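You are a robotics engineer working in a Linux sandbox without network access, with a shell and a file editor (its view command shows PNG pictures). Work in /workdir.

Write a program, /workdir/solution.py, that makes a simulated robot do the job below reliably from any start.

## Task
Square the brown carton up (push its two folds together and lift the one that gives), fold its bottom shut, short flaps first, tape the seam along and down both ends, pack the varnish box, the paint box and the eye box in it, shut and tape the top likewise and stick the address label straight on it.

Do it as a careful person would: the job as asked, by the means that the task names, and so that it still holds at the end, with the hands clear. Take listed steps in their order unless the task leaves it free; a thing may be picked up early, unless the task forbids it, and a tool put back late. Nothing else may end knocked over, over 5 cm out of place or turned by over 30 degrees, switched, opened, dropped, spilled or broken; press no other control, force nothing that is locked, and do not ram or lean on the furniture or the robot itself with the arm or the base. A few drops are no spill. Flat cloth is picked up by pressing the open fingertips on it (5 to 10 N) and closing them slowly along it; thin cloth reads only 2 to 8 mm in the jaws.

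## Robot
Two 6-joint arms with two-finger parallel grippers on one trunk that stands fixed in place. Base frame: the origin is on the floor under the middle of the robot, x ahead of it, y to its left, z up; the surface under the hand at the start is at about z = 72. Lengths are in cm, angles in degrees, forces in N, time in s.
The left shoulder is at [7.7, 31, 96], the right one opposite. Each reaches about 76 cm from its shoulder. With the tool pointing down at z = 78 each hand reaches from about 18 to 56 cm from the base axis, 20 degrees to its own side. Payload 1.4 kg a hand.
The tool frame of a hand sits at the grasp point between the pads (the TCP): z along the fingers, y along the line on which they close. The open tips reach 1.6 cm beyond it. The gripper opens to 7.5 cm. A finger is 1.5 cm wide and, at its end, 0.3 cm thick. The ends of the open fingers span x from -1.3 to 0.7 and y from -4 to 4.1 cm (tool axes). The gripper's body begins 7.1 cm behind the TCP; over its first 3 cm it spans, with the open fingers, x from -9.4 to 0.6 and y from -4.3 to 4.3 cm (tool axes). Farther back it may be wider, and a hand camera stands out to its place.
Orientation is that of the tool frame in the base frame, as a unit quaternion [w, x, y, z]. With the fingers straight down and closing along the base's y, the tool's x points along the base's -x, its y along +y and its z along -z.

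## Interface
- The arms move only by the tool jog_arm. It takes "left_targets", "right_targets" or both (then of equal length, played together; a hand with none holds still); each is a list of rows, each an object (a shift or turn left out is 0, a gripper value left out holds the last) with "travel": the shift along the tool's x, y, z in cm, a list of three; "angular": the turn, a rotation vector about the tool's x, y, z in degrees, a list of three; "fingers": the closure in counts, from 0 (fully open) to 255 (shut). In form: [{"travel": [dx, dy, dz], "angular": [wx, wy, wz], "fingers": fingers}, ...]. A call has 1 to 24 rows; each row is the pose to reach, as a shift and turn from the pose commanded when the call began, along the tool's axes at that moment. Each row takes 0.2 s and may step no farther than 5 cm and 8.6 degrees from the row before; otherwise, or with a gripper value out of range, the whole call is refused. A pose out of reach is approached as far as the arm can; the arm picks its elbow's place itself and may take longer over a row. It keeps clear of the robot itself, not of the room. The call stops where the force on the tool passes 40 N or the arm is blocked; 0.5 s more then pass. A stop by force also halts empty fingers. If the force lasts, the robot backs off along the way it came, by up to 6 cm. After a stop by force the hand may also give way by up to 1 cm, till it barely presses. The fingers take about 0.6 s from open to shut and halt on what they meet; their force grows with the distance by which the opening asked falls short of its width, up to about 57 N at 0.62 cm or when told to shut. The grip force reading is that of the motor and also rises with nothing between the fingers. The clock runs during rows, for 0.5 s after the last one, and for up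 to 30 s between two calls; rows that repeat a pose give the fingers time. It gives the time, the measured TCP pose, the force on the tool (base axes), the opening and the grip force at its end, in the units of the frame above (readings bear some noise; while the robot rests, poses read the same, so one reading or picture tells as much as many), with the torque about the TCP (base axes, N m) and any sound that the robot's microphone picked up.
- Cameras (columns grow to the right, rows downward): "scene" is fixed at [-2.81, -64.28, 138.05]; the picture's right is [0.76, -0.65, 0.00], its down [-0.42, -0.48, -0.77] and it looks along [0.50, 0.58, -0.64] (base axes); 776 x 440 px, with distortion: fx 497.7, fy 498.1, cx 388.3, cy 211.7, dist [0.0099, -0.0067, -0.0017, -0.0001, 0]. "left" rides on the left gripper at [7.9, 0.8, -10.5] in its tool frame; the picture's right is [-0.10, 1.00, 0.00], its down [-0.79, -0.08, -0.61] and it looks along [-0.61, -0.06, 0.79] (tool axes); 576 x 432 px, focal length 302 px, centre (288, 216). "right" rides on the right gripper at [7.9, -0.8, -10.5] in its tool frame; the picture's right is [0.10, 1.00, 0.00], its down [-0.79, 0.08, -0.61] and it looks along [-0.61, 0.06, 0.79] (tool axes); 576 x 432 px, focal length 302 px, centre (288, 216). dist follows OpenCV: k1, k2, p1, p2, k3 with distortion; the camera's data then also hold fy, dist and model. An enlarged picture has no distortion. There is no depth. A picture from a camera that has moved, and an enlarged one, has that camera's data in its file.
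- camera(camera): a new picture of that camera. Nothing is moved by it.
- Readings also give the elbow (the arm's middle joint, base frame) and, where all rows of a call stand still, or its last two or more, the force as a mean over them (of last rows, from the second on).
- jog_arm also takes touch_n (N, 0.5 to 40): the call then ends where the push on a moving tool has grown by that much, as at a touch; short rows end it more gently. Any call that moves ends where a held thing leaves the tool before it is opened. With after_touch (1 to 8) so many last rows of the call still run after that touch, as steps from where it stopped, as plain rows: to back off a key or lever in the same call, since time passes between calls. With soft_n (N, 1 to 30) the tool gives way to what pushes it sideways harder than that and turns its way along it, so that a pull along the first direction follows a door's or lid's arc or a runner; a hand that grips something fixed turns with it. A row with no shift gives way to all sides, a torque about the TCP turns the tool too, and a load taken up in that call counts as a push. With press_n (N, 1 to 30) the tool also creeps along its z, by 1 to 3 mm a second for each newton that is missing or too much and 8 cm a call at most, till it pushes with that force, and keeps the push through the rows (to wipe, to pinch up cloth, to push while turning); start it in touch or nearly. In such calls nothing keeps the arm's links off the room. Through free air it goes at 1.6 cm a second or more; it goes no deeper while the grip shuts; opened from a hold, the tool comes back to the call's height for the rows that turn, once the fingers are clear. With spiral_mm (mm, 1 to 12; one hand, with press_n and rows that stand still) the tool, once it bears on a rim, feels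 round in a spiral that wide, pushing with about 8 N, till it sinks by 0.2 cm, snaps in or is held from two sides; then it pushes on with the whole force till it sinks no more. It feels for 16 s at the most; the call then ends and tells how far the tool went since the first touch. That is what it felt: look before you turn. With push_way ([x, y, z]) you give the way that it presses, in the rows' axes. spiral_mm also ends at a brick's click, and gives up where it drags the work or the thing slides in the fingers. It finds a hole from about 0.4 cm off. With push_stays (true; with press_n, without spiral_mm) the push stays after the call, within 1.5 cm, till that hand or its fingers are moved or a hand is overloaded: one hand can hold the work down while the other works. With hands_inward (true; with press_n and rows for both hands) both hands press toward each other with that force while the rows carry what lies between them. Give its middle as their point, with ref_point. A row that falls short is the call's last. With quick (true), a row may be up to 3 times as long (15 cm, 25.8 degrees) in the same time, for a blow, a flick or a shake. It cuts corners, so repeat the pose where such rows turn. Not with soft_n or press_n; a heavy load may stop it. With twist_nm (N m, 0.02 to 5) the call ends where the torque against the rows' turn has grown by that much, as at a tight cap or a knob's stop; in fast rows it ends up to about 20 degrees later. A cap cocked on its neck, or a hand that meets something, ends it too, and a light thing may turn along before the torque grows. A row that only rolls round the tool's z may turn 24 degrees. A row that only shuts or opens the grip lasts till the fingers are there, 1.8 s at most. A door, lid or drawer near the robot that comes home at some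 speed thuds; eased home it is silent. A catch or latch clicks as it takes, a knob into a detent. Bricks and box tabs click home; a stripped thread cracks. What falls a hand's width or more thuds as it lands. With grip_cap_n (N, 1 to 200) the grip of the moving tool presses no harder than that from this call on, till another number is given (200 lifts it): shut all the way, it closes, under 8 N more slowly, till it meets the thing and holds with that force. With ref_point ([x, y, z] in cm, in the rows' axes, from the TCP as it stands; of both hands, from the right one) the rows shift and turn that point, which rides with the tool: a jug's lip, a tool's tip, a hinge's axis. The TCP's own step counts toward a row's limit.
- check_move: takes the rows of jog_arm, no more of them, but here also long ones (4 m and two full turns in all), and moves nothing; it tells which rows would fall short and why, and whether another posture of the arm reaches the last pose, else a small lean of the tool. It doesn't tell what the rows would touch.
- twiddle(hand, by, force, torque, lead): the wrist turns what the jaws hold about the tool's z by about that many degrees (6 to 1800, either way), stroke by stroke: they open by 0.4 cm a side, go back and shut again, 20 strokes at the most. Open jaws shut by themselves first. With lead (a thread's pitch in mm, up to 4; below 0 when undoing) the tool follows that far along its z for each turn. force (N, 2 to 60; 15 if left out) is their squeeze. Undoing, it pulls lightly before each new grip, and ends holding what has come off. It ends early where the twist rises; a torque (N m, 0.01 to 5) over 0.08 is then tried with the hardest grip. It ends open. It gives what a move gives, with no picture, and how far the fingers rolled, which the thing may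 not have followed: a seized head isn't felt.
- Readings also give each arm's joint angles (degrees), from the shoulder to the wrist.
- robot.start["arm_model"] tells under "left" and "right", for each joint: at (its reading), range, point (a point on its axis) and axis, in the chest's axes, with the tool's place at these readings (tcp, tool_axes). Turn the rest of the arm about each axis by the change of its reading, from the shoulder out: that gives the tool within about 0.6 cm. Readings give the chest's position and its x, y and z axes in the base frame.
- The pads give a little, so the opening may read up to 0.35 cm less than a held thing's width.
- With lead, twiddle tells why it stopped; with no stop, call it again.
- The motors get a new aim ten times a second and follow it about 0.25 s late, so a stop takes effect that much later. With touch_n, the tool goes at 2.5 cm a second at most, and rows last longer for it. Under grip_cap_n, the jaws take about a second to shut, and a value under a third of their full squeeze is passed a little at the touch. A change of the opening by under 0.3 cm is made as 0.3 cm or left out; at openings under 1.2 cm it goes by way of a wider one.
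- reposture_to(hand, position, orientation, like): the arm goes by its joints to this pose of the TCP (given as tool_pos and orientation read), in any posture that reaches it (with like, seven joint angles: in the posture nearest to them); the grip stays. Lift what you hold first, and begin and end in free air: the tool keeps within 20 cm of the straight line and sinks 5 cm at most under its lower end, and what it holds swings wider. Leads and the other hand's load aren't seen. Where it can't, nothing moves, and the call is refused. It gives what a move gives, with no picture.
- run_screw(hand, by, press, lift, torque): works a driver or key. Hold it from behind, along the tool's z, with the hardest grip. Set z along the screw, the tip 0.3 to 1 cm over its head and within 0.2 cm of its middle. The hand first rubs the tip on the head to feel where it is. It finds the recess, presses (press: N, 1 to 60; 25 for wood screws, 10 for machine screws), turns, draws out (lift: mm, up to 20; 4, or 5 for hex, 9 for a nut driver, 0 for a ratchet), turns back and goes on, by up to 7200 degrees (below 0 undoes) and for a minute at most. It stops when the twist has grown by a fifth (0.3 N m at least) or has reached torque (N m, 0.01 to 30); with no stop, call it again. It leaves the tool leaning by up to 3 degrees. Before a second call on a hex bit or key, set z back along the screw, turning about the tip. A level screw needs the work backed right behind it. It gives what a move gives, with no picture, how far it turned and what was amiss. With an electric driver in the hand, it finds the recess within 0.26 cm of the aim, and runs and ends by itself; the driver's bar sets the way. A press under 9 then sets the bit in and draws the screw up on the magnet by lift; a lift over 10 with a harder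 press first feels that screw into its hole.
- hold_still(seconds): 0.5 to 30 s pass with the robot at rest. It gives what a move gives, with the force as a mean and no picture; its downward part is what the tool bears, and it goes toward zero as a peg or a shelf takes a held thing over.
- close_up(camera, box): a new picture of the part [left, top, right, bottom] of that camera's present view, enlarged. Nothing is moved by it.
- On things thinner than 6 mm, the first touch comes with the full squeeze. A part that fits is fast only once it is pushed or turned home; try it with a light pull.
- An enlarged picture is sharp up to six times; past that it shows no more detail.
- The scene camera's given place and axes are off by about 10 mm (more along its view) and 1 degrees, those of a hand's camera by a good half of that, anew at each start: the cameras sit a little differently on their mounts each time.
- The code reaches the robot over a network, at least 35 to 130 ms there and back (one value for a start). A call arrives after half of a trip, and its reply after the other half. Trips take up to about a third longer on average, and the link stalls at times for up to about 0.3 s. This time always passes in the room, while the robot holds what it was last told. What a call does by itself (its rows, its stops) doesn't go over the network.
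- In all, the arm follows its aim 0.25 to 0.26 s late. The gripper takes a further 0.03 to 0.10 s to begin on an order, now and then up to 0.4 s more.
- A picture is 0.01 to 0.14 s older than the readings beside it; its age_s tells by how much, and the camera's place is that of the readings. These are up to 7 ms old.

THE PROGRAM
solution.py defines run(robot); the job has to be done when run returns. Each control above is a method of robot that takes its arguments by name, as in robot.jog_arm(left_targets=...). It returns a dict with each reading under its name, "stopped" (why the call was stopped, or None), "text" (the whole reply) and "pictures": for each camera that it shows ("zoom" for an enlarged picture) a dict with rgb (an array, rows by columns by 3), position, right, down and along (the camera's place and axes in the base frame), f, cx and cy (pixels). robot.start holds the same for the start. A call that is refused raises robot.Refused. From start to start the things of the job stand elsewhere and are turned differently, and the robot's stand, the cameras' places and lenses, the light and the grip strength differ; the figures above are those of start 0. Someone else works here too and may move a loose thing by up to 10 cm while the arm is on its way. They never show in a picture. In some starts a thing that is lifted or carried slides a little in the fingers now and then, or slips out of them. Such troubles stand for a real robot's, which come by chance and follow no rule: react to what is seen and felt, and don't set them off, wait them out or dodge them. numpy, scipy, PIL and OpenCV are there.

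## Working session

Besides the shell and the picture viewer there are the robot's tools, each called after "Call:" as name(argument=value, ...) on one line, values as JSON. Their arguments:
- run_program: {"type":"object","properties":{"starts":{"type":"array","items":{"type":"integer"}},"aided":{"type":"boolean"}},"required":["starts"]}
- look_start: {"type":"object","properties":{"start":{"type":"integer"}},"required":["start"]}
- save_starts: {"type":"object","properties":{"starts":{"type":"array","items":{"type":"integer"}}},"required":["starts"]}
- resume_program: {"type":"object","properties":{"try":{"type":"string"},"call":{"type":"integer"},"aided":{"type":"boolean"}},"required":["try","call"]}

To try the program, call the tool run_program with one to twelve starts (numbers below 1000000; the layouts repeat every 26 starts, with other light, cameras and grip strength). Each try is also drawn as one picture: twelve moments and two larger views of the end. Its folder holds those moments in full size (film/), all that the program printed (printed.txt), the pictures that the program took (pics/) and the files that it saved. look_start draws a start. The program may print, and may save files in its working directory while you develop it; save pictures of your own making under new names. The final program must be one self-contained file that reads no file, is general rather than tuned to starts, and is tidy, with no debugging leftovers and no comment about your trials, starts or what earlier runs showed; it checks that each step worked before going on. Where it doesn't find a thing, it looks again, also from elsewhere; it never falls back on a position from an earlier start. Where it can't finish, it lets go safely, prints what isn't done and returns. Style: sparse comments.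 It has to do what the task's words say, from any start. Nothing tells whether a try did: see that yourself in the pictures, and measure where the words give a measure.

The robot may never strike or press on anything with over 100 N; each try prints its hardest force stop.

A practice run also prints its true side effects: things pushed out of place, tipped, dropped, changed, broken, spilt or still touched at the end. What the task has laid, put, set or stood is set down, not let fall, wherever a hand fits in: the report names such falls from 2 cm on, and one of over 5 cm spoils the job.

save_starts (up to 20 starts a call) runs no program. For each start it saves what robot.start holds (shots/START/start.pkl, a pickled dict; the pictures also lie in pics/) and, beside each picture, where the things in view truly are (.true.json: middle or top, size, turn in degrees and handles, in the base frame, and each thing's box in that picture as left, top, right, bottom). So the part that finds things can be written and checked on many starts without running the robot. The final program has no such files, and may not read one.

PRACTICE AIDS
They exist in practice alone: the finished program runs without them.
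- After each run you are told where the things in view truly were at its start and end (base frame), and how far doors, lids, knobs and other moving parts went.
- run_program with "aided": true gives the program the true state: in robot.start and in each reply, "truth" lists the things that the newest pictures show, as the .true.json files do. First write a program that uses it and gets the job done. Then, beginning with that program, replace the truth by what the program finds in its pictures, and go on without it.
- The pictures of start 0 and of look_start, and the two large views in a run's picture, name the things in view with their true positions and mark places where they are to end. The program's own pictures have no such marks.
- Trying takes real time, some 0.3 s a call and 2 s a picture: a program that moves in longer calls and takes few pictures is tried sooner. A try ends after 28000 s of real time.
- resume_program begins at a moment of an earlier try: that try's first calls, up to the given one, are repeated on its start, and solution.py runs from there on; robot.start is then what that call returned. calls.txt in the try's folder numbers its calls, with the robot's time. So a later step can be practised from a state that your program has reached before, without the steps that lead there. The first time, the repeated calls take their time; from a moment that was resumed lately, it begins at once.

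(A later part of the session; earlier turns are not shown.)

```bash
cd /workdir && cat src/c_rig.py src/f_world.py
```

```text
# ------------------------------------------------------------------ motion

STIFFNESS = np.radians(vec(80, 80, 80, 10, 10, 10))
NO_FORCE = np.zeros(3)


def carried(rods, grip):
    return [(*apply(inv(grip), [a, b]), r) for a, b, r in rods]


class Arm:
    """One arm. Its soft joints are commanded ahead by their friction and by the load they are to bear."""

    def __init__(self, hand, reading):
        self.hand = hand
        self.empty()
        self.read(reading)
        self.restart()

    def empty(self):
        self.held, self.load, self.weight = None, [], 0.0
        self.point = self.weight_at = TIP

    def take(self, thing, grip):
        """Note that the hand holds a thing, with this pose in the thing's frame."""
        self.held, self.grip, self.weight = thing, grip, thing.weight
        self.load = carried(thing.rods, grip)
        self.weight_at = (self.load[0][0] + self.load[0][1]) / 2

    def read(self, reading):
        h = self.hand
        self.reported = pose(reading[h + '_tool_pos'], Rotation.from_quat(reading[h + '_orientation'], scalar_first=True).as_matrix())
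        self.angles = ideal_inverse(h, self.reported)[0]
        self.gap = reading[h + '_finger_gap']

    def restart(self):
        self.q = self.sent = self.angles
        self.force, self.drag = NO_FORCE, np.zeros(6)

    @property
    def at(self):
        return forward(self.hand, self.angles)

    @property
    def aim(self):
        return forward(self.hand, self.q)

    @property
    def tip(self):
        return apply(self.at, self.point)

    def lead(self, q):
        reach = norm((chain(self.hand, q)[1][4] - SHOULDER[self.hand])[:2])
        friction = vec(0.25, 0.02 * reach, 0.62, 0.5, 0.38, 0.36)
        return friction * self.drag + vec(0, 0.05, -0.2, 0, 0, 0) + leverage(self.hand, q, self.weight_at) @ Z * self.weight / STIFFNESS

    def command(self, T, force):
        q, room = inverse(self.hand, T)
        if room < -1.5:
            raise Halt(f'the {self.hand} hand cannot reach its work')
        self.drag = np.clip(self.drag + (q - self.q) / 0.12, -1, 1)
        self.q, self.force = q, force
        q = np.clip(q + self.lead(q) + leverage(self.hand, q, self.point) @ force / STIFFNESS, LOW + 0.3, HIGH - 0.3)
        q[2] = max(q[2], 26)
        return q

    def felt(self):
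        """The force that the work point exerts, from how far the joints are held back."""
        lag = self.sent - self.angles - self.lead(self.angles)
        return np.linalg.lstsq(leverage(self.hand, self.angles, self.point) / STIFFNESS[:, None], lag, rcond=None)[0]


class Rig:
    def __init__(self, robot):
        self.robot = robot
        ERRORS.update({h: (pose(), np.zeros(6)) for h in HANDS})
        self.arms = {h: Arm(h, robot.start) for h in HANDS}
        self.left, self.right = self.arms['left'], self.arms['right']

    def call(self, name, **args):
        reply = getattr(self.robot, name)(**args)
        if 'left_tool_pos' in reply:
            for arm in self.arms.values():
                arm.read(reply)
        return reply

    def follow(self, paths, gaps=None, **options):
        """Play equally long lists of (pose, force), a row each. True if nothing stopped them."""
        rows = {h: [self.arms[h].sent] for h in paths}
        for steps in zip(*paths.values()):
            goal = {h: self.arms[h].command(*step) for h, step in zip(paths, steps)}
            spans = [apart(forward(h, rows[h][-1]), forward(h, goal[h])) for h in paths]
            parts = max(1, *(math.ceil(max(d / 4.3, a / 7.6)) for d, a in spans))
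            for h in paths:
                rows[h] += list(np.linspace(rows[h][-1], goal[h], parts + 1)[1:])
        for first in range(1, len(next(iter(rows.values()))), 24):
            args = dict(options)
            for h in paths:
                arm, poses = self.arms[h], ideal_chain(h, np.array(rows[h][first - 1:first + 24]))[0]
                grip = {'fingers': int(round(255 * (1 - gaps[h] / 7.5)))} if gaps and h in gaps else {}
                args[h + '_targets'] = [dict(travel=D[:3, 3].tolist(), angular=turn_vector(D[:3, :3]).tolist(), **grip)
                                        for D in inv(poses[0]) @ poses[1:]]
                arm.sent = rows[h][:first + 24][-1]
            if self.call('jog_arm', **args)['stopped']:
                for h in paths:
                    self.arms[h].restart()
                return False
        return True

    def line(self, goals, forces=None, step=2.5, turn=6.0, rest=0, **options):
        """Straight moves, with the forces ramped along them."""
        forces = forces or {}
        count = 1
        for h, T in goals.items():
            d, a = apart(self.arms[h].aim, T)
            count = max(count, math.ceil(max(d / step, a / turn, np.linalg.norm(forces.get(h, NO_FORCE) - self.arms[h].force) / 4)))
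        ts = [(i + 1) / count for i in range(count)] + [1] * rest
        return self.follow({h: [(blend(self.arms[h].aim, T, t), self.arms[h].force * (1 - t) + forces.get(h, NO_FORCE) * t) for t in ts]
                            for h, T in goals.items()}, **options)

    def other(self, hand):
        arm = self.arms[OTHER[hand]]
        return arm_blocks(arm.hand, arm.q, arm.gap, arm.load)

    def choose(self, hand, paths, cost, gap, avoid, work=(), margin=2.5):
        best, score = best_path({hand: paths}, cost, gap, avoid, work, self.arms[hand].load, margin)
        if score >= OUT_OF_REACH:
            raise Halt(f'the {hand} hand cannot reach its work')
        return best

    def travel(self, hand, T, avoid, gap=None, pace=1.0):
        """A move through free air."""
        arm = self.arms[hand]
        way, self.lack = route(hand, arm.q, inverse(hand, T)[0], max(arm.gap, gap or 0), [*avoid, *self.other(hand)], arm.load)
        qs = np.concatenate([np.linspace(a, b, math.ceil(joint_steps(a, b) / pace) + 2)[1:] for a, b in zip(way, way[1:])])
        if not self.follow({hand: [(P, NO_FORCE) for P in [*forward(hand, qs[:-1]), T]]}, None if gap is None else {hand: gap}):
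            raise Halt(f'the {hand} hand was stopped on its way')

    def grip(self, hand, gap, rows=4, **options):
        arm = self.arms[hand]
        return self.follow({hand: [(arm.aim, arm.force)] * rows}, {hand: gap}, **options)


# --------------------------------------------------------------- the world

# Joint angles from which a hand's camera looks over the table with the arm well above it.
SURVEY = [(55, -50, 150, 44, 114, 81), (20, -45, 125, 45, 76, 99), (-1, 30, 70, 70, 36, 89), (-12, 42, 45, 79, 45, 94), (17, 33, 47, 73, 111, -83),
          (20, 9, 80, 76, 91, -87), (36, 1, 142, -13, 129, -65), (-18, -6, 136, 12, 31, -58), (-33, -11, 140, 30, 38, -55), (10, -15, 110, 60, 90, 10),
          (-25, -10, 105, 65, 90, -10)]
REST = vec(-35, -25, 110, 70, 90, 0)
UNSEEN = [block(pose(vec(60, 0, 76)), (100, 200, 14)), block(pose(vec(80, 0, 86)), (60, 200, 28)), block(pose(vec(80, 0, 80)), (72, 200, 20))]
GAZE = pose(vec(7.9, 0, -10.5), rot(Y, -17))
BOXES = ('varnish box', 'paint box', 'eye box')


class World(Rig):
    """The robot with what it knows of the table."""

    def __init__(self, robot):
        super().__init__(robot)
        self.things, self.carton = things(), None
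        self.gun, self.feeder, self.flat = (self.things[n] for n in ('tape gun', 'label feeder', 'flat carton'))
        self.boxes = [self.things[n] for n in BOXES]

    def shot(self, camera):
        return View(camera, self.call('camera', camera=camera)['pictures'][camera], self.arms)

    def picture(self, camera):
        view = self.shot(camera).place(self.mounts)
        view.grey = self.greys[camera]
        return view

    def clutter(self, *but):
        """Everything on the table except the opened carton, and what lies on the next table."""
        return [b for t in self.things.values() if t.at is not None and t not in but for b in t.blocks()] + [block(flat(50, self.side + 44, 0), (100, 60, 10))]

    def obstacles(self, *but):
        return self.clutter(*but) + (self.carton.blocks() if self.carton else [])

    def ruled_out(self, thing):
        return self.obstacles(thing) + [block(pose(vec(self.edge - 50, 0, TABLE)), (98, 300, 60))]

    def park(self, hand):
        self.travel(hand, forward(hand, REST), self.obstacles())

    def bring(self, goals, gaps):
        """The hands to their poses, in an order in which neither is in the other's way."""
        room = {h: clearance(h, inverse(h, T)[0], gaps[h], self.other(h)) for h, T in goals.items()}
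        order = sorted(goals, key=room.get, reverse=True)
        if room[order[0]] < 2:
            self.park(OTHER[order[0]])
        for h in order:
            self.travel(h, goals[h], self.obstacles(), gaps[h])

    def survey(self):
        """Calibrate the arms by the cameras and find the things of the job."""
        views = []
        self.travel('left', forward('left', REST), UNSEEN)
        for h in ('right', 'left'):
            for q in SURVEY:
                self.travel(h, forward(h, vec(*q)), UNSEEN)
                views.append(self.shot(h))
            self.travel(h, forward(h, REST), UNSEEN)
        views.append(self.shot('scene'))
        own = {c: [v for v in views if v.camera == c] for c in (*HANDS, 'scene')}
        self.mounts = dict({h: (own[h][0].mount, pose()) for h in HANDS}, scene=(None, pose()))
        points = calibrate([v.place(self.mounts) for v in views], self.mounts)
        self.greys = {c: table_grey([v.place(self.mounts) for v in own[c]]) for c in own}
        for v in views:
            v.grey = self.greys[v.camera]
        self.edge, self.side = table_edges(views)
        high = points[(np.abs(points - vec(72, -15, 90.5)) < (28, 45, 9.5)).all(1)]
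        for name, thing in self.things.items():
            spot = np.median(high, 0) if name == 'leaflet' and len(high) > 5 else None
            if not thing.find(views, self.ruled_out(thing), 0.6, spot):
                self.search(thing, 0.6)
        level = levelling(np.array([t.at[:3, 3] for n, t in self.things.items() if n != 'leaflet']))
        ERRORS.update({h: (level @ base, zero) for h, (base, zero) in ERRORS.items()})
        self.mounts['scene'] = None, inv(views[-1].reported) @ level @ views[-1].pose
        for thing in self.things.values():
            T = level @ thing.at
            thing.at = flat(*T[:2, 3], heading(T[:3, 0]))

    def gaze(self, hand, target, avoid, height=60, away=38, side=None):
        """A pose from which the hand's camera sees the target past the fingers."""
        way, rise, roll, far = grid(np.arange(0, 360, 20), np.arange(15, 90, 10), np.arange(0, 360, 30), (away, away + 5))
        out = rot(Z, way) @ rot(Y, -rise) @ X
        poses = pose(target + far[:, None] * out, axes(-out, -Z + 0 * out) @ rot(Z, roll)) @ inv(GAZE)
        q = inverse(hand, poses)[0]
        off = wrap(way - heading(SHOULDER[hand] - target)) / 30 if side is None else wrap(way - side) / 12
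        cost = ((rise - height) / 12) ** 2 + (off * cos(rise)) ** 2 + (q[:, 5] / 50) ** 2
        return poses[self.choose(hand, poses[:, None], cost + joint_steps(self.arms[hand].q, q) / 20, 7.5, avoid, margin=5)]

    def search(self, thing, lift=0.0):
        """Look for a thing from more and more places."""
        views, thing.at = [self.picture('scene')], None
        for x, y in ((42, 14), (42, -48), (42, -16), (50, 28), (52, -2), (30, 22), (30, -5), (52, -58)):
            hand = HANDS[y < -10]
            self.park(OTHER[hand])
            self.travel(hand, self.gaze(hand, vec(x, y, TABLE), self.obstacles() + UNSEEN[:1], 70), self.obstacles())
            views.append(self.picture(hand))
            if thing.find(views, self.ruled_out(thing), lift):
                return
        raise Halt(f'the {thing.name} is not to be found')

    def views_of(self, target):
        """Pictures of a place by all three cameras."""
        sight = lambda eye, radius: [rod_block(eye + unit(target - eye) * 6, target, radius)]
        avoid = self.obstacles() + sight(vec(-3, -64, 138), 4)
        right = self.gaze('right', target, avoid, 78)
        left = self.gaze('left', target, avoid + swept('right', [right], 7.5) + sight(apply(right, GAZE[:3, 3]), 5), 50)
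        self.bring(dict(left=left, right=right), dict(left=0, right=0))
        return [self.picture(c) for c in (*HANDS, 'scene')]

    def look(self, *flaps):
        """Measure the carton, with those of its flaps that may have moved."""
        views = self.views_of(self.carton.middle[:3, 3] + 4 * Z)
        for reach in (1, 3):
            spreads = dict(x=1.5 * reach, y=1.5 * reach, yaw=5 * reach, skew=6 * reach * (not self.carton.lower), **dict.fromkeys(flaps, 22))
            carton, like = self.carton.fitted(views, spreads)
            if like > 0.5:
                self.carton = carton
                return carton
        raise Halt('the carton is not where it should be')

    def glance(self):
        """Follow a small move of the carton with the cameras where they are."""
        carton, like = self.carton.fitted([self.picture(c) for c in (*HANDS, 'scene')], dict(x=1, y=1, yaw=3))
        if like > 0.5:
            self.carton = carton
        return self.carton
```

```bash
cd /workdir && cat src/e_fit.py
```

```text
# ----------------------------------------------------------- model fitting

# Log red over green, log blue over green and log brightness, against the table's grey; then their spreads.
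COLOURS = dict(card=(0.21, -0.33, -0.2, 0.06, 0.09, 0.5), purple=(0.22, 0.45, -0.1, 0.12, 0.2, 0.5), salmon=(0.38, -0.17, 0.05, 0.1, 0.07, 0.4),
               teal=(-0.55, 0.03, -0.1, 0.22, 0.05, 0.5), red=(0.95, -0.15, -0.6, 0.2, 0.15, 0.5), orange=(0.45, -0.75, -0.4, 0.12, 0.2, 0.5),
               white=(0.02, -0.06, 0.5, 0.06, 0.08, 0.14), dark=(-0.04, 0.03, -1.1, 0.12, 0.12, 0.35), grey=(0, 0, -0.1, 0.06, 0.08, 0.25),
               wall=(0.07, -0.24, 0.35, 0.04, 0.08, 0.3), floor=(0.08, -0.38, -0.4, 0.04, 0.1, 0.4), green=(-0.19, -0.18, -0.1, 0.06, 0.07, 0.4),
               blue=(-0.28, 0.17, -0.1, 0.08, 0.06, 0.4))


def tones(rgb):
    L = np.log(rgb.astype(np.float32) + 6)
    return np.stack([L[..., 0] - L[..., 1], L[..., 2] - L[..., 1], L.mean(-1)], -1)


def table_grey(views):
    points = vec(*grid(np.arange(30, 64, 1.5), np.arange(-66, 36, 1.5), [TABLE]))
    seen = np.concatenate([values[ok] for values, ok in (v.sample(tones(v.rgb), points) for v in views)])
    grey = np.median(seen, 0) * Z
    for reach in (0.2, 0.12, 0.08):
        near = seen[norm((seen - grey) * (1, 1, 0.2)) < reach]
        grey = np.median(near, 0) if len(near) > 20 else grey
    return grey.astype(np.float32)


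def likeness(tone, colour, unsure=()):
    """From 1 where a pixel has that colour to -1 where it has another, but 0 for the unsure ones."""
    cost = {n: (((tone - np.float32(c[:3])) / np.float32(c[3:])) ** 2).sum(-1) for n, c in COLOURS.items()}
    rival = np.minimum(np.min([c for n, c in cost.items() if n != colour], 0), 14)
    odds = np.clip((rival - cost[colour]) / 4, -1, 1)
    for n in unsure:
        odds = np.where(cost[n] <= rival, np.maximum(odds, 0), odds)
    return odds


class Patch:
    """The part of a view round some points, at about `grain` cm a pixel, ready to score outlines against."""

    def __init__(self, view, points, colours, grain, hidden):
        px, depth = view.project(points)
        self.view, self.zoom = view, max(1, round(grain * view.f / max(np.median(depth), 10)))
        size = np.array(view.free.shape[::-1])
        self.low = np.clip(px.min(0) - 6, 0, size - 4 * self.zoom).astype(int)
        self.size = np.maximum((np.minimum(px.max(0) + 6, size) - self.low) // self.zoom, 4).astype(int)
        (u0, v0), (u1, v1) = self.low, self.low + self.size * self.zoom
        shrink = lambda image: cv2.resize(image[v0:v1, u0:u1].astype(np.float32), self.size, interpolation=cv2.INTER_AREA)
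        tone, free = tones(cv2.GaussianBlur(shrink(view.rgb), (0, 0), 0.6)), shrink(view.free & (view.cover(hidden) == 0)) > 0.99
        self.cm = self.zoom * np.median(depth) / view.f
        self.odds = [(likeness(tone - view.grey, *c) * free).astype(np.float32) for c in colours]
        self.free, self.edges = free.astype(np.float32), []
        for axis in (0, 1):
            step = norm(np.diff(tone, axis=axis))
            step = step / (0.02 + cv2.GaussianBlur(step, (0, 0), 2.5))
            self.edges.append((step - cv2.GaussianBlur(step, (0, 0), 5) - 0.1) * (free[1:] & free[:-1] if axis == 0 else free[:, 1:] & free[:, :-1]))

    def drawn(self, faces, ranks):
        """Maps of face numbers for N sets of faces. Faces seen from behind come first, then those seen from outside."""
        px = ((self.view.project(faces)[0] - self.low + 0.5) / self.zoom - 0.5) * 16
        facing = np.sign((np.cross(faces[:, :, 1] - faces[:, :, 0], faces[:, :, 2] - faces[:, :, 1]) * (self.view.pose[:3, 3] - faces[:, :, 0])).sum(-1))
        for polygons, order in zip(np.clip(px, -1e6, 1e6).round().astype(np.int32), np.argsort(facing * ranks, 1).tolist()):
            ids = np.zeros(self.size[::-1], np.uint8)
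            for k in order:
                cv2.fillConvexPoly(ids, cv2.convexHull(polygons[k]), k + 1, cv2.LINE_8, 4)
            yield ids

    def score(self, parts):
        total = lambda image, mask: cv2.sumElems(cv2.copyTo(image, mask))[0]
        return sum(np.array([total(odds, ids) * self.cm ** 2 + 0.5 * self.cm * (total(self.edges[0], ids[1:] ^ ids[:-1]) + total(self.edges[1], ids[:, 1:] ^ ids[:, :-1]))
                             for ids in self.drawn(*part)]) for odds, part in zip(self.odds, parts))

    def areas(self, parts):
        """How many square cm of a model are in view, and the sum of their likeness."""
        masks = [next(self.drawn(*part)) > 0 for part in parts]
        return sum(vec(self.free[m].sum(), odds[m].sum()) for m, odds in zip(masks, self.odds)) * self.cm ** 2


def fit(views, model, colours, guess, spread, grains=(0.6, 0.15), tries=300, hidden=(), scan=()):
    """The parameters with which a model best matches the views, the area of it in view and its mean likeness there."""
    rng = np.random.default_rng(0)
    guess, spread = np.array(guess, float), np.array(spread, float)
    best, cloud = guess, guess + spread * rng.uniform(-2, 2, (tries, len(guess)))
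    for grain in grains:
        points = np.concatenate([faces.reshape(-1, 3) for faces, _ in model(cloud[:100])])
        points = np.concatenate([points + d for d in corners((-1, -1, -1), (1, 1, 1))])
        patches = [Patch(v, points, colours, grain, hidden) for v in views]

        def scores(P):
            parts = model(P)
            return sum(p.score(parts) for p in patches) - 0.5 * (((P - guess) / np.maximum(spread, 1e-9)) ** 2).sum(1)

        for turn in range(8):
            cloud = np.concatenate([cloud, [best]])
            elite = cloud[np.argsort(-scores(cloud))[:14]]
            best = elite[0]
            if turn == 3:
                for k in scan:
                    row = np.tile(best, (41, 1))
                    row[1:, k] = guess[k] + spread[k] * np.linspace(-2, 2, 40)
                    moved = row[scores(row).argmax()] - best
                    best, elite = best + moved, elite + moved
            a, b = elite[rng.integers(0, 14, (2, 70))]
            cloud = elite[rng.integers(0, 3 + 4 * (turn < 2), 70)] + rng.uniform(0.2, 0.9, (70, 1)) * (a - b)
            cloud += rng.normal(size=cloud.shape) * np.minimum(spread, 6 * grain * 0.7 ** turn * steps(model, best)) * rng.uniform(0, 0.5, (70, 1))
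        cloud = best + rng.normal(size=cloud.shape) * np.minimum(spread, 0.7 * grain * steps(model, best))
    area, like = sum(p.areas(model(best[None])) for p in patches)
    return best, area, like / max(area, 1)


def steps(model, x):
    """For each parameter, the change that moves the model's outline by 1 cm."""
    moves = [norm(faces[:-1] - faces[-1]).max((1, 2)) for faces, _ in model(x + np.eye(len(x) + 1, len(x)) * 0.01)]
    return 0.01 / np.maximum(np.max(moves, 0), 1e-6)


def showing(views, point, count):
    """The views that show the surroundings of a point best."""
    around = point + corners((-3, -3, 0), (3, 3, 2))
    worth = [v.sample(v.free, around)[1].mean() ** 2 * v.f * (v.pose[2, 3] - point[2]) / norm(v.pose[:3, 3] - point) ** 2 for v in views]
    return [views[i] for i in np.argsort(worth)[::-1][:count] if worth[i] > 0]


def locate(views, colour, height, radius, ruled_out=()):
    """The places on the table where the views agree most on a colour, the likeliest first."""
    points = vec(*np.meshgrid(np.arange(10.0, 82), np.arange(-80.0, 55), indexing='ij'), TABLE + height)
    votes, seen = np.zeros((2,) + points.shape[:2])
    for v in views:
        tone, ok = v.sample(tones(v.rgb) - v.grey, points)
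        votes, seen = votes + ok * (likeness(tone, *colour) + 0.5), seen + ok
    votes = cv2.GaussianBlur(votes / (seen + 0.5) * (distance(points[:, :, None], 0, ruled_out) > 0), (0, 0), radius)
    peaks = (votes == cv2.dilate(votes, np.ones((4 * radius + 1,) * 2, np.uint8))) & (votes >= votes.max() - 0.6 * abs(votes.max()))
    return points[peaks][np.argsort(-votes[peaks])[:3]]


# ------------------------------------------------------------------ shapes

def placed(T, faces):
    return faces @ np.swapaxes(T[:, None, :3, :3], -1, -2) + T[:, None, None, :3, 3]


def cuboid(low, high):
    return corners(low, high)[np.array([(0, 1, 3, 2), (4, 6, 7, 5), (0, 4, 5, 1), (2, 3, 7, 6), (0, 2, 6, 4), (1, 5, 7, 3)])]


def tape_roll():
    """The tape on its way to the roller, the roll, and the roll's face."""
    around, across = np.arange(0, 360, 7.5), np.tile((0.6, 5.3), 24)
    ring = 3.4 + 5.45 * cos(around), 0.8 + 5.45 * sin(around)
    return np.array([vec(np.repeat((2.6, 14.1), 24), np.repeat((-4.6, -6.25), 24), across), vec(*ring, across), vec(*ring, 5.3)])


def bound(low, high):
    return pose((vec(*low) + high) / 2), vec(*high) - low


class Thing:
    """A rigid thing, in a frame on the table under it: coloured parts to know it by, and bounds to keep off."""

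    def __init__(self, name, low, high, parts=(), sign=None, yaws=None, bounds=None, **handling):
        self.name, self.low, self.high, self.sign, self.yaws = name, vec(*low), vec(*high), sign, yaws
        vars(self).update(handling)
        self.bounds = bounds or [bound(low, high)]
        self.faces, self.colours = [p[0] for p in parts], [p[1:] for p in parts]
        self.area = sum(max(cv2.contourArea(cv2.convexHull(face[:, :2].astype(np.float32))) for face in faces) for faces in self.faces)
        self.at = None

    def model(self, frames):
        return lambda P: [(placed(frames(P), faces), 1 + np.arange(len(faces)) / 99) for faces in self.faces]

    def blocks(self):
        return [block(self.at @ T, size) for T, size in self.bounds]

    def gaps(self, frames, blocks):
        """How far it would stand from the blocks in each of these frames."""
        outline = vec(*grid(*(np.linspace(a, b, math.ceil((b - a) / 2.5) + 1) for a, b in zip(self.low[:2], self.high[:2])), [self.high[2] / 2]))
        return distance(apply(frames[:, None], outline), 0, blocks)

    def match(self, views, frames, guess, spread, least, **options):
        P, area, like = fit(views, self.model(frames), self.colours, guess, spread, **options)
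        self.quality = area, like
        found = area > 0.4 * self.area and like > least
        if found:
            self.at = frames(P[None])[0]
        return found

    def find(self, views, others=(), lift=0.0, spot=None):
        """Look for it all over the table. True if it was found."""
        part, (x, y, height), radius = self.sign
        frames = lambda P: flat(P[:, 0], P[:, 1], P[:, 2], TABLE + P[:, 3]) @ pose(vec(-x, -y, 0))
        least = 0.2
        for spot in locate(views, self.colours[part], height, radius, others) if spot is None else [spot]:
            shown = showing(views, spot, 7)
            if shown and self.match(shown, frames, (*spot[:2], self.yaws[0], 0), (radius / 2, radius / 2, self.yaws[1] / 2, lift), least):
                least = self.quality[1]
        return least > 0.2

    def track(self, views, hidden=()):
        """Look for it near where it was."""
        last = self.at
        return self.match(views, lambda P: last @ flat(*P.T, 0), (0, 0, 0), (1.5, 1.5, 8), 0.25, hidden=hidden)


def box(name, colour, *size):
    low, high = vec(-size[0] / 2, -size[1] / 2, 0), vec(size[0] / 2, size[1] / 2, size[2])
    rods = [(vec(1.5 - size[0] / 2, 0, size[2] / 2), vec(size[0] / 2 - 1.5, 0, size[2] / 2), size[1] / 2 + 0.3)]
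    return Thing(name, low, high, [(cuboid(low, high), colour, ('white', 'wall'))], (0, (0, 0, size[2] * 0.7), 2), (0, 90),
                 width=size[1], opening=size[1] + 2.4, grip_height=max(2.6, size[2] - 1.1), squeeze=10, weight=0.5, rods=rods)


GUN_RODS = [(vec(3.4, 0.8, 2.9), vec(1.6, 0.4, 2.9), 2.9), (vec(-14.5, -1.7, 2.9), vec(-2.5, -1.7, 2.9), 1.9), (vec(8, -2.5, 2.9), vec(13, -4.5, 2.9), 2.6),
            *((vec(3.4 + 3 * cos(a), 0.8 + 3 * sin(a), 2.9), vec(3.4 + 3 * cos(a + 120), 0.8 + 3 * sin(a + 120), 2.9), 2.9) for a in (0, 120, 240))]


def things():
    slope = pose(vec(-9.65, 0, 0), rot(Y, 26.8))
    found = [Thing('flat carton', (-12.55, -18.1, 0), (12.55, 18.1, 1.2), [(cuboid((-12.55, -18.1, 0), (12.55, 18.1, 1.05)), 'card')], (0, (0, 0, 1), 8), (0, 50)),
             Thing('leaflet', (-9.65, -21, 0), (9.65, 21, 26.5), [(apply(slope, cuboid((0, -21, 0), (0, 21, 29.7))[:1]), 'white', ('card', 'wall', 'orange'))],
                   (0, (-3, 0, 13), 8), (0, 30), [(slope @ pose(vec(3, 0, 13)), (9, 43, 34))]),
             Thing('label feeder', (-8.3, -6, 0), (5.9, 6, 7.5), [(cuboid((-8.3, -3.8, 7.5), (3.1, 3.8, 7.5))[5:], 'white', ('grey', 'dark')),
                                                                 (cuboid((-5, -6, 0), (5.9, 6, 7.3)), 'dark', ('white',))], (1, (0, 0, 3), 4), (0, 50)),
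             Thing('tape gun', (-15.35, -6.25, 0), (15.35, 6.25, 5.8), [(cuboid((-15.35, -2.8, 1), (-2.5, -0.65, 4.7)), 'red'), (tape_roll(), 'orange', ('red',))],
                   (1, (3.4, 0.8, 3), 4), (0, 180), [bound((-15.35, -3, 0), (-2, -0.5, 4.8)), bound((-2, -4.7, 0), (8.9, 6.25, 5.8)), bound((8, -6.25, 0), (15.35, -1, 5.8))],
                   width=2.16, opening=5.5, squeeze=200, weight=5.4, rods=GUN_RODS),
             box('varnish box', 'purple', 10.5, 4.3, 4.3), box('paint box', 'salmon', 9, 5, 3.2), box('eye box', 'teal', 6.2, 4, 2.8)]
    return {t.name: t for t in found}


def table_edges(views):
    """The x of the table's front edge and the y of its left one, by their wooden trim."""
    xs, ys = np.arange(10, 62, 0.5), np.arange(-60, 56, 0.5)
    points = vec(*np.meshgrid(xs, ys, indexing='ij'), TABLE)
    wood, seen = np.zeros((2, len(xs), len(ys)))
    for v in views:
        tone, ok = v.sample(tones(v.rgb) - v.grey, points)
        wood, seen = wood + ok * np.clip((tone[..., 0] - tone[..., 1]) / 0.6, 0, 1), seen + ok
    wood = wood / np.maximum(seen, 1)
    front = (wood[:-3] - wood[3:])[:66, ys < 25].mean(1).argmax()
    left = (wood[:, 3:] - wood[:, :-3])[front + 6:front + 40, ys[3:] > 20].mean(0).argmax()
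    return xs[front] - 0.5, 21 + left / 2


def levelling(places):
    """The motion that brings the plane through the things' feet to the table's height."""
    middle = places.mean(0)
    A = np.concatenate([vec(1, *(places - middle)[:, :2].T), np.diag([0, 12, 12])])
    rise, by_x, by_y = np.linalg.lstsq(A, np.r_[places[:, 2] - TABLE, 0, 0, 0], rcond=None)[0]
    return pose(middle) @ motion(vec(0, 0, -rise, *np.degrees([-by_y, by_x, 0]))) @ pose(-middle)


# Each wall's upper crease: its place from the middle of the tube, the way inward, and half its length.
HINGES = dict(near=(-7.7, 0, 5.1, 0, 10.5), far=(7.7, 0, 5.1, 180, 10.5), left=(0, 10.7, 4.7, -90, 7.5), right=(0, -10.7, 4.7, 90, 7.5))
FLAP = 7.5


@dataclass(frozen=True)
class Carton:
    """The opened carton. It stands on its lower flaps, or lies with its upper flaps toward the robot. Flap angles count from open."""
    x: float
    y: float
    yaw: float
    skew: float = 0.0
    near: float = 0.0
    far: float = 0.0
    left: float = 0.0
    right: float = 0.0
    lower: float = 0.0
    lying: bool = False

    @property
    def at(self):
        return flat(self.x, self.y, self.yaw)

    @property
    def middle(self):
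        if self.lying:
            return self.at @ pose(vec(0, 0, 0.35 + 7.5 * cos(self.skew)), rot(Y, -90))
        return self.at @ pose(vec(0, 0, 5.3 if self.lower else 12.6))

    @property
    def rim(self):
        return self.middle @ pose(5.1 * Z)

    @property
    def outline(self):
        return np.concatenate([apply(T, corners(-half, half)) for name in HINGES for T, half, _ in self.panels(name)])

    def hinge(self, name):
        """A frame on a flap's crease, with x inward and z along the open flap."""
        x, y, z, inward, _ = HINGES[name]
        return self.middle @ flat(x * cos(self.skew), y + x * sin(self.skew), inward + self.skew * (x == 0), z)

    def panels(self, name):
        """A wall and its two flaps, each as the frame of its middle, its half sizes and its rank in the drawing order."""
        H, (_, _, z, _, half) = self.hinge(name), HINGES[name]
        rank = 1 + (name not in HANDS)
        return [(H @ pose(-z * Z), vec(0, half + 0.3, z), 3),
                (H @ spin(Y, getattr(self, name)) @ pose(FLAP / 2 * Z), vec(0, half - 0.4, FLAP / 2), rank),
                (H @ pose(-2 * z * Z) @ spin(Y, -self.lower) @ pose(-FLAP / 2 * Z), vec(0, half - 0.4, FLAP / 2), rank)]

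    def blocks(self, flaps=HINGES):
        return [block(T, 2 * half + 0.4 * X) for name in HINGES for k, (T, half, _) in enumerate(self.panels(name)) if k != 1 or name in flaps]

    def flap_blocks(self, but):
        return [block(T, 2 * half + 0.4 * X) for T, half, _ in (self.panels(name)[1] for name in HINGES if name != but)]

    def fitted(self, views, spreads, hidden=()):
        """The carton with these of its numbers fitted to the views, and how well it matches them."""
        quad = np.array([(0, -1, -1), (0, -1, 1), (0, 1, 1), (0, 1, -1)])

        def model(P):
            panels = [p for name in HINGES for p in replace(self, **dict(zip(spreads, P.T))).panels(name)]
            return [(np.stack([apply(T[:, None], quad * half - 0.15 * X) for T, half, _ in panels], 1), np.array([rank + k / 99 for k, (_, _, rank) in enumerate(panels)]))]

        P, area, like = fit(views, model, [('card', ('orange', 'white'))], [getattr(self, n) for n in spreads], list(spreads.values()), (0.7, 0.35, 0.18),
                            hidden=hidden, scan=[k for k, n in enumerate(spreads) if n in HINGES])
        return replace(self, **dict(zip(spreads, P))), like * (area > 150)
```

```bash
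cd /workdir && cat src/g_move.py src/j_pack.py exp/j4.py
```

```text
# ----------------------------------------------------------- moving things

END = vec(-0.3, 0, 1.6)


def side_grips(tilt, way, place):
    """Grips across a thing's y, the camera toward its +x or -x and raised by the tilt."""
    return pose(place, axes(vec(way * sin(tilt), 0, -cos(tilt)), vec(way, 0, 0)))


def tip_grips(hand, pitch, lean, roll):
    """Orientations in which the edge of the closed fingertips lies flat on an end wall."""
    return rot(Y, pitch - 90) @ rot(X, -SIDE[hand] * lean) @ DOWN @ rot(Z, roll)


TURN = 82  # the hands' share of a quarter turn; the table does the rest
TURN_KEYS = {h: np.array([tip_at(vec(0, y * SIDE[h], z), tip_grips(h, pitch, 41, 0), END) for z, pitch in ((7.85, 24), (12.6, 106)) for y in (11, 14.5)]) for h in HANDS}


class Mover(World):
    def go(self, hand, T, gap=None, pace=1.0):
        """Travel, while the other hand is idle."""
        if clearance(hand, inverse(hand, T)[0], 7.5, self.other(hand), load=self.arms[hand].load) < 5:
            self.park(OTHER[hand])
        self.travel(hand, T, self.obstacles(), gap, pace)

    def still_there(self, hand, thing):
        """Check a thing's place from where the hand is. True if it lies about as expected."""
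        expected, views = thing.at, [self.picture(hand), self.picture('scene')]
        if not thing.track(views) and not thing.find(views, self.ruled_out(thing)):
            self.search(thing)
            return False
        d, a = apart(expected, thing.at)
        return d < 2 and a < 12

    def awkward(self, hand, thing, frames, grips):
        """For each of these frames of a thing, the cost of taking it there by the easiest grip."""
        q, cost = strain(hand, shifted((frames[:, None] @ grips)[:, :, None], vec(0, 0, (0, 7))))
        near = cost < OUT_OF_REACH
        if near.any():
            cost[near] += 2 * np.maximum(2.5 - clearance(hand, q[near], thing.opening, self.obstacles(thing)).min(1), 0) ** 2
        return cost.min(1)

    def pick(self, hand, thing, grips, cost, onward):
        """Lift a thing by the best of the grips, each of which has poses to reach later on. Gives its number."""
        arm, opening = self.arms[hand], thing.opening
        for _ in range(6):
            poses = (thing.at @ grips)[:, None]
            paths = np.concatenate([shifted(poses, 7 * Z), poses, onward], 1)
            i = self.choose(hand, paths, cost, opening, self.clutter(thing), self.carton.blocks() if self.carton else ())
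            arm.empty()
            self.go(hand, paths[i, 0], opening)
            if not self.still_there(hand, thing):
                continue
            T = thing.at @ grips[i]
            self.line({hand: shifted(T, 4 * Z)})
            self.line({hand: T}, step=1.3, rest=1)
            if arm.tip[2] < apply(T, TIP)[2] + 1:
                self.grip(hand, 0, 6, grip_cap_n=thing.squeeze)
                if abs(arm.gap - thing.width) < 0.7:
                    arm.take(thing, grips[i])
                    thing.at = None
                    self.line({hand: shifted(T, 6 * Z)}, step=1.2)
                    return i
                self.grip(hand, opening)
            self.line({hand: shifted(T, 7 * Z)})
        raise Halt(f'the {thing.name} cannot be picked up')

    def release(self, hand, goal):
        """Lower the held thing the last bit, let go and rise."""
        arm = self.arms[hand]
        thing, T = arm.held, goal @ arm.grip
        self.line({hand: T}, step=1.2)
        self.line({hand: T}, {hand: -(arm.weight + 2) * Z}, rest=2)
        thing.at = flat(*goal[:2, 3], heading(goal[:3, 0]), goal[2, 3])
        arm.empty()
        self.line({hand: T}, gaps={hand: thing.width + 1.4}, rest=2)
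        self.line({hand: shifted(T, 6 * Z)}, step=1.5)

    def put(self, hand, goal):
        self.go(hand, shifted(goal @ self.arms[hand].grip, 5 * Z), pace=0.7)
        self.release(hand, goal)

    def shift(self, hand, thing, grips, cost, goals, goal_cost):
        """Move a thing to the best of the goals."""
        gaps = thing.gaps(goals, self.obstacles(thing))
        goal_cost = goal_cost + np.maximum(4.5 - gaps, 0) ** 2 + OUT_OF_REACH * (gaps < 1)
        i, j = grid(np.arange(len(grips)), np.argsort(goal_cost)[:500])
        onward = (goals[j] @ grips[i])[:, None]
        k = self.pick(hand, thing, grips[i], cost[i] + goal_cost[j], np.concatenate([shifted(onward, 5 * Z), onward], 1))
        self.put(hand, goals[j[k]])

    def slide(self, thing, goal, spots):
        """Slide a thing over the table under the fingertips. Each hand presses on one of its spots, the earlier the better."""
        frames, Rs, paths, avoid = np.array([thing.at, goal]), leanings(np.arange(0, 41, 10)), {}, self.obstacles(thing)
        for h, points in spots.items():
            i, j = grid(np.arange(len(Rs)), np.arange(len(points)))
            down = frames @ tip_at(points[j], Rs[i], END)[:, None]
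            options = np.concatenate([shifted(down[:, :1], 5 * Z), down, shifted(down[:, 1:], 5 * Z)], 1)
            paths[h] = options[self.choose(h, options, norm(Rs[i, :, 2] - unit(vec(0.3, -0.3 * SIDE[h], -1))) * 5 + np.abs(Rs[i, 1, 0]) + j, 0, avoid)]
            self.arms[h].point, avoid = END, avoid + swept(h, paths[h][1:3])
        at = lambda k: {h: path[k] for h, path in paths.items()}
        self.bring(at(0), dict.fromkeys(paths, 0))
        self.line(at(1), dict.fromkeys(paths, -4 * Z), step=1.5, rest=1)
        pull = {h: -4 * Z + 2 * unit(apply(p[2], END) - apply(p[1], END) - 0.1 * Z) for h, p in paths.items()}
        for _ in range(3):
            self.line(at(2), pull, step=1, rest=1)
            pull = {h: pull[h] + 2 * (apply(paths[h][2], END) - self.arms[h].tip) * (1, 1, 0) for h in paths}
        self.line(at(2), dict.fromkeys(paths, -2 * Z))
        self.line(at(3), step=1.5)
        thing.at = goal

    def box_places(self):
        goals = flat(*grid(np.arange(self.edge + 5, 60, 2), np.arange(-4, self.side + 7, 2), np.arange(0, 360, 30)))
        return goals, np.maximum(goals[:, 1, 3] + 4 - self.side, 0) / 4

    def shift_box(self, box, goals, goal_cost):
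        """Move a box with the left hand. One that lies too close to something is drawn out first."""
        tilt, way, along = grid(np.arange(-40, 31, 10), (-1, 1), np.linspace(-1, 1, 3) * (box.high[0] - 2))
        grips = side_grips(tilt, way, vec(along, 0, box.grip_height))
        for _ in range(2):
            q, room = inverse('left', shifted((box.at @ grips)[:, None], vec(0, 0, (0, 3, 7))))
            if (clearance('left', q, box.opening, self.obstacles(box)).min(1) - 9 * (room.min(1) < 3)).max() > 1.2:
                break
            moves = vec(*grid(np.arange(-8, 9), np.arange(-8, 9), [0]))
            ends, halfway = (box.gaps(shifted(box.at, t * moves), self.obstacles(box)) for t in (1, 0.4))
            cost = norm(moves) / 2 - np.minimum(ends, 5) - np.minimum(halfway, 2) + np.maximum(self.edge + 5 - box.at[0, 3] - moves[:, 0], 0)
            self.slide(box, shifted(box.at, moves[cost.argmin()]), dict(left=vec(0, (0, -1, 1), box.high[2])))
        self.shift('left', box, grips, (tilt / 25) ** 2 + (along / 1.5) ** 2, goals, goal_cost)

    def clear(self, zone):
        """Set the boxes that lie in the zone aside. Gives how many were moved."""
        for moved in range(6):
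            blocking = [b for b in self.boxes if b.at is not None and b.gaps(b.at[None], zone)[0] < 0]
            if not blocking:
                return moved
            box = max(blocking, key=lambda b: b.gaps(b.at[None], self.obstacles(b))[0])
            goals, cost = self.box_places()
            d, a = apart(goals, box.at)
            self.shift_box(box, goals, cost + (d / 15) ** 2 + (a / 120) ** 2 + OUT_OF_REACH * (box.gaps(goals, zone) < 1.5))
        raise Halt('the boxes stay in the way')

    def station(self, x, y, yaw, size, keys, load=()):
        """The place nearest to this one where the carton has that much room and the hands reach the key poses."""
        dx, dy, turn = grid(np.arange(0, 8), np.arange(-10, 13), np.arange(-15, 16, 3))
        frames, fixed = flat(x + dx, y + dy, yaw + turn), self.clutter(self.flat, *self.boxes)
        gaps = Thing('space', (-size[0], -size[1], 0), (*size, 8)).gaps(frames, fixed)
        cost = (dx / 2) ** 2 + (dy / 4) ** 2 + (turn / 8) ** 2 + 2 * np.maximum(2 - gaps, 0) ** 2
        i = best_path({h: frames[:, None] @ poses for h, poses in keys.items()}, cost, 0, fixed, load=load, margin=1.5)[0]
        return dict(x=x + dx[i], y=y + dy[i], yaw=yaw + turn[i])

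    def carry(self, goal, bias=0.0):
        """Move the carton between two fingertips. Between lying and standing, its near side is turned up. A bias skews it to the left."""
        start = self.carton
        turn = TURN * (start.lying != goal.lying)
        t = np.linspace(0, 1, 2 + int(max(turn / 2.5, abs(goal.yaw - start.yaw) / 3, norm(vec(goal.x - start.x, goal.y - start.y)) / 1.5)))
        outline = apply(inv(start.middle), start.outline)
        tilts = spin(Y, turn * t - 90 * start.lying)
        heights = 1.15 + turn / 60 - apply(tilts[:, None], outline)[..., 2].min(1)
        frames = flat(*np.linspace((start.x, start.y, start.yaw), (goal.x, goal.y, goal.yaw), len(t)).T, TABLE + heights) @ tilts
        frames = np.concatenate([[start.middle], frames, [pose(goal.middle[:3, 3] - 0.2 * Z, frames[-1, :3, :3])]])
        balance = (start.lower - start.near) / 90 if turn else 1.8
        points = {h: apply(inv(start.middle) @ start.hinge(h), vec(-0.4, -bias, balance - 4.7)) for h in HANDS}
        grips = {}
        for h in HANDS:
            pitch, lean, roll = grid(np.arange(0, 120, 2), np.arange(29, 56, 6), (0, 180))
            local = tip_at(points[h], start.middle[:3, :3].T @ start.at[:3, :3] @ tip_grips(h, pitch, lean, roll), END)[:, None]
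            keys = frames[np.linspace(0, len(frames) - 1, 6).astype(int)]
            paths = np.concatenate([keys @ local, keys[[0, -1]] @ shifted(local, 3.5 * SIDE[h] * Y)], 1)
            self.arms[h].point = END
            grips[h] = local[self.choose(h, paths, ((lean - 41) / 6) ** 2, 0, self.clutter(), margin=1.5), 0]
        at = lambda M, out=0.0: {h: M @ shifted(grips[h], out * SIDE[h] * Y) for h in HANDS}
        squeeze = lambda M, lift: {h: 7 * M[:3, :3] @ unit(points[OTHER[h]] - points[h]) + lift * Z for h in HANDS}
        self.bring(at(frames[0], 3.5), dict(left=0, right=0))
        self.line(at(frames[0]), step=1)
        self.line(at(frames[0]), squeeze(frames[0], 0), rest=1)
        if self.follow({h: [(at(M)[h], squeeze(M, 0.6)[h]) for M in frames[1:-1]] for h in HANDS}):
            self.line(at(frames[-1]), squeeze(frames[-1], -0.8), step=0.8, rest=2)
        self.line(at(frames[-1]), rest=1)
        self.line(at(frames[-1], 3.5), step=1.2)
        self.carton = goal


# ----------------------------------------------------------------- packing

# Where each box goes: across the carton, how high it lies, and how far the hand leans in from the wall.
PLACES = {'varnish box': (3.8, 0.7, -8), 'paint box': (-3.5, 0.7, 7), 'eye box': (-3.0, 3.9, 3)}


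class Packer(Taper):
    def turn_over(self):
        for lying in (True, False):
            self.carry(Carton(**self.fold_place, lower=90, lying=lying))
            self.look(*HINGES)

    def hand_over(self, box):
        """Lay a box where the right hand can take it, if it does not lie so."""
        strained = lambda frames: self.awkward('right', box, frames, side_grips(20, vec(-1, 1), vec(0, 0, box.grip_height)))
        for _ in range(3):
            if strained(box.at[None])[0] < 4:
                return
            goals, cost = self.box_places()
            self.shift_box(box, goals, cost + apart(goals, box.at)[0] / 20 + 4 * strained(goals))

    def pack_box(self, box):
        self.hand_over(box)
        x, z, lean = PLACES[box.name]
        tilt, way, along, y = grid(np.arange(10, 26, 5), (-1, 1), np.linspace(-1, 1, 3) * (box.high[0] - 2.6), np.arange(-4, 4.1, 0.5))
        grips = side_grips(tilt, way, vec(along, 0, box.grip_height))
        goals = pose(vec(x, y, z + 0.3), rot(Y, lean) @ rot(Z, -90 * way))
        way_in = shifted((goals @ grips)[:, None], vec(0, 0, (20 - z, 11, 6, 3, 0)))
        room = clearance('right', inverse('right', self.carton.at @ way_in)[0], box.width + 1, [], self.carton.blocks()).min(1)
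        cost = 4 * np.maximum(2 - room, 0) ** 2 + (along / 2) ** 2 + (y / 4) ** 2 + ((tilt - 18) / 10) ** 2
        i = self.pick('right', box, grips, cost, self.carton.at @ way_in)
        print('  pack', tilt[i], way[i], along[i], y[i], room[i].round(1))
        self.go('right', self.carton.at @ way_in[i, 0], pace=0.7)
        at = self.glance().at
        self.line({'right': at @ way_in[i, 0]})
        self.line({'right': at @ way_in[i, 3]}, step=1.2)
        self.release('right', at @ goals[i])
        self.line({'right': at @ way_in[i, 0]}, step=1.5)
        self.picture('right')
        box.at = None

    def pack(self):
        for box in self.boxes:
            self.pack_box(box)
Job = Packer
def back(g):
    g.move_to(g.fold_place)
    if not DRY: print('bare', g.bare_spots().tolist())
def fake(g):
    g.survey()
    g.fold_place = g.station(max(37, g.edge + 8.5), -14, 3, (15, 16), TURN_KEYS)
    g.flat.at = None
    g.clear([block(flat(**g.fold_place), (30, 32, 20))])
    g.carton = Carton(**g.fold_place, near=90, far=90, left=90, right=90)
@patch(Packer)
def pack_box(g, old, box):
    old(g, box)
    if not DRY:
        M, txt = true_carton()
        t = G['now'].get(box.name)
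        print('  packed', txt, t and (apply(inv(g.carton.at) @ G['gauge'], t['centre']).round(1), t['yaw'], t['tilt']))
run = staged(Job, [('fake', fake), ('back', back), ('turn', lambda g: g.turn_over()), ('pack', lambda g: g.pack()), ('shut2', lambda g: g.shut(g.fold_place) if not DRY else 0)])
```

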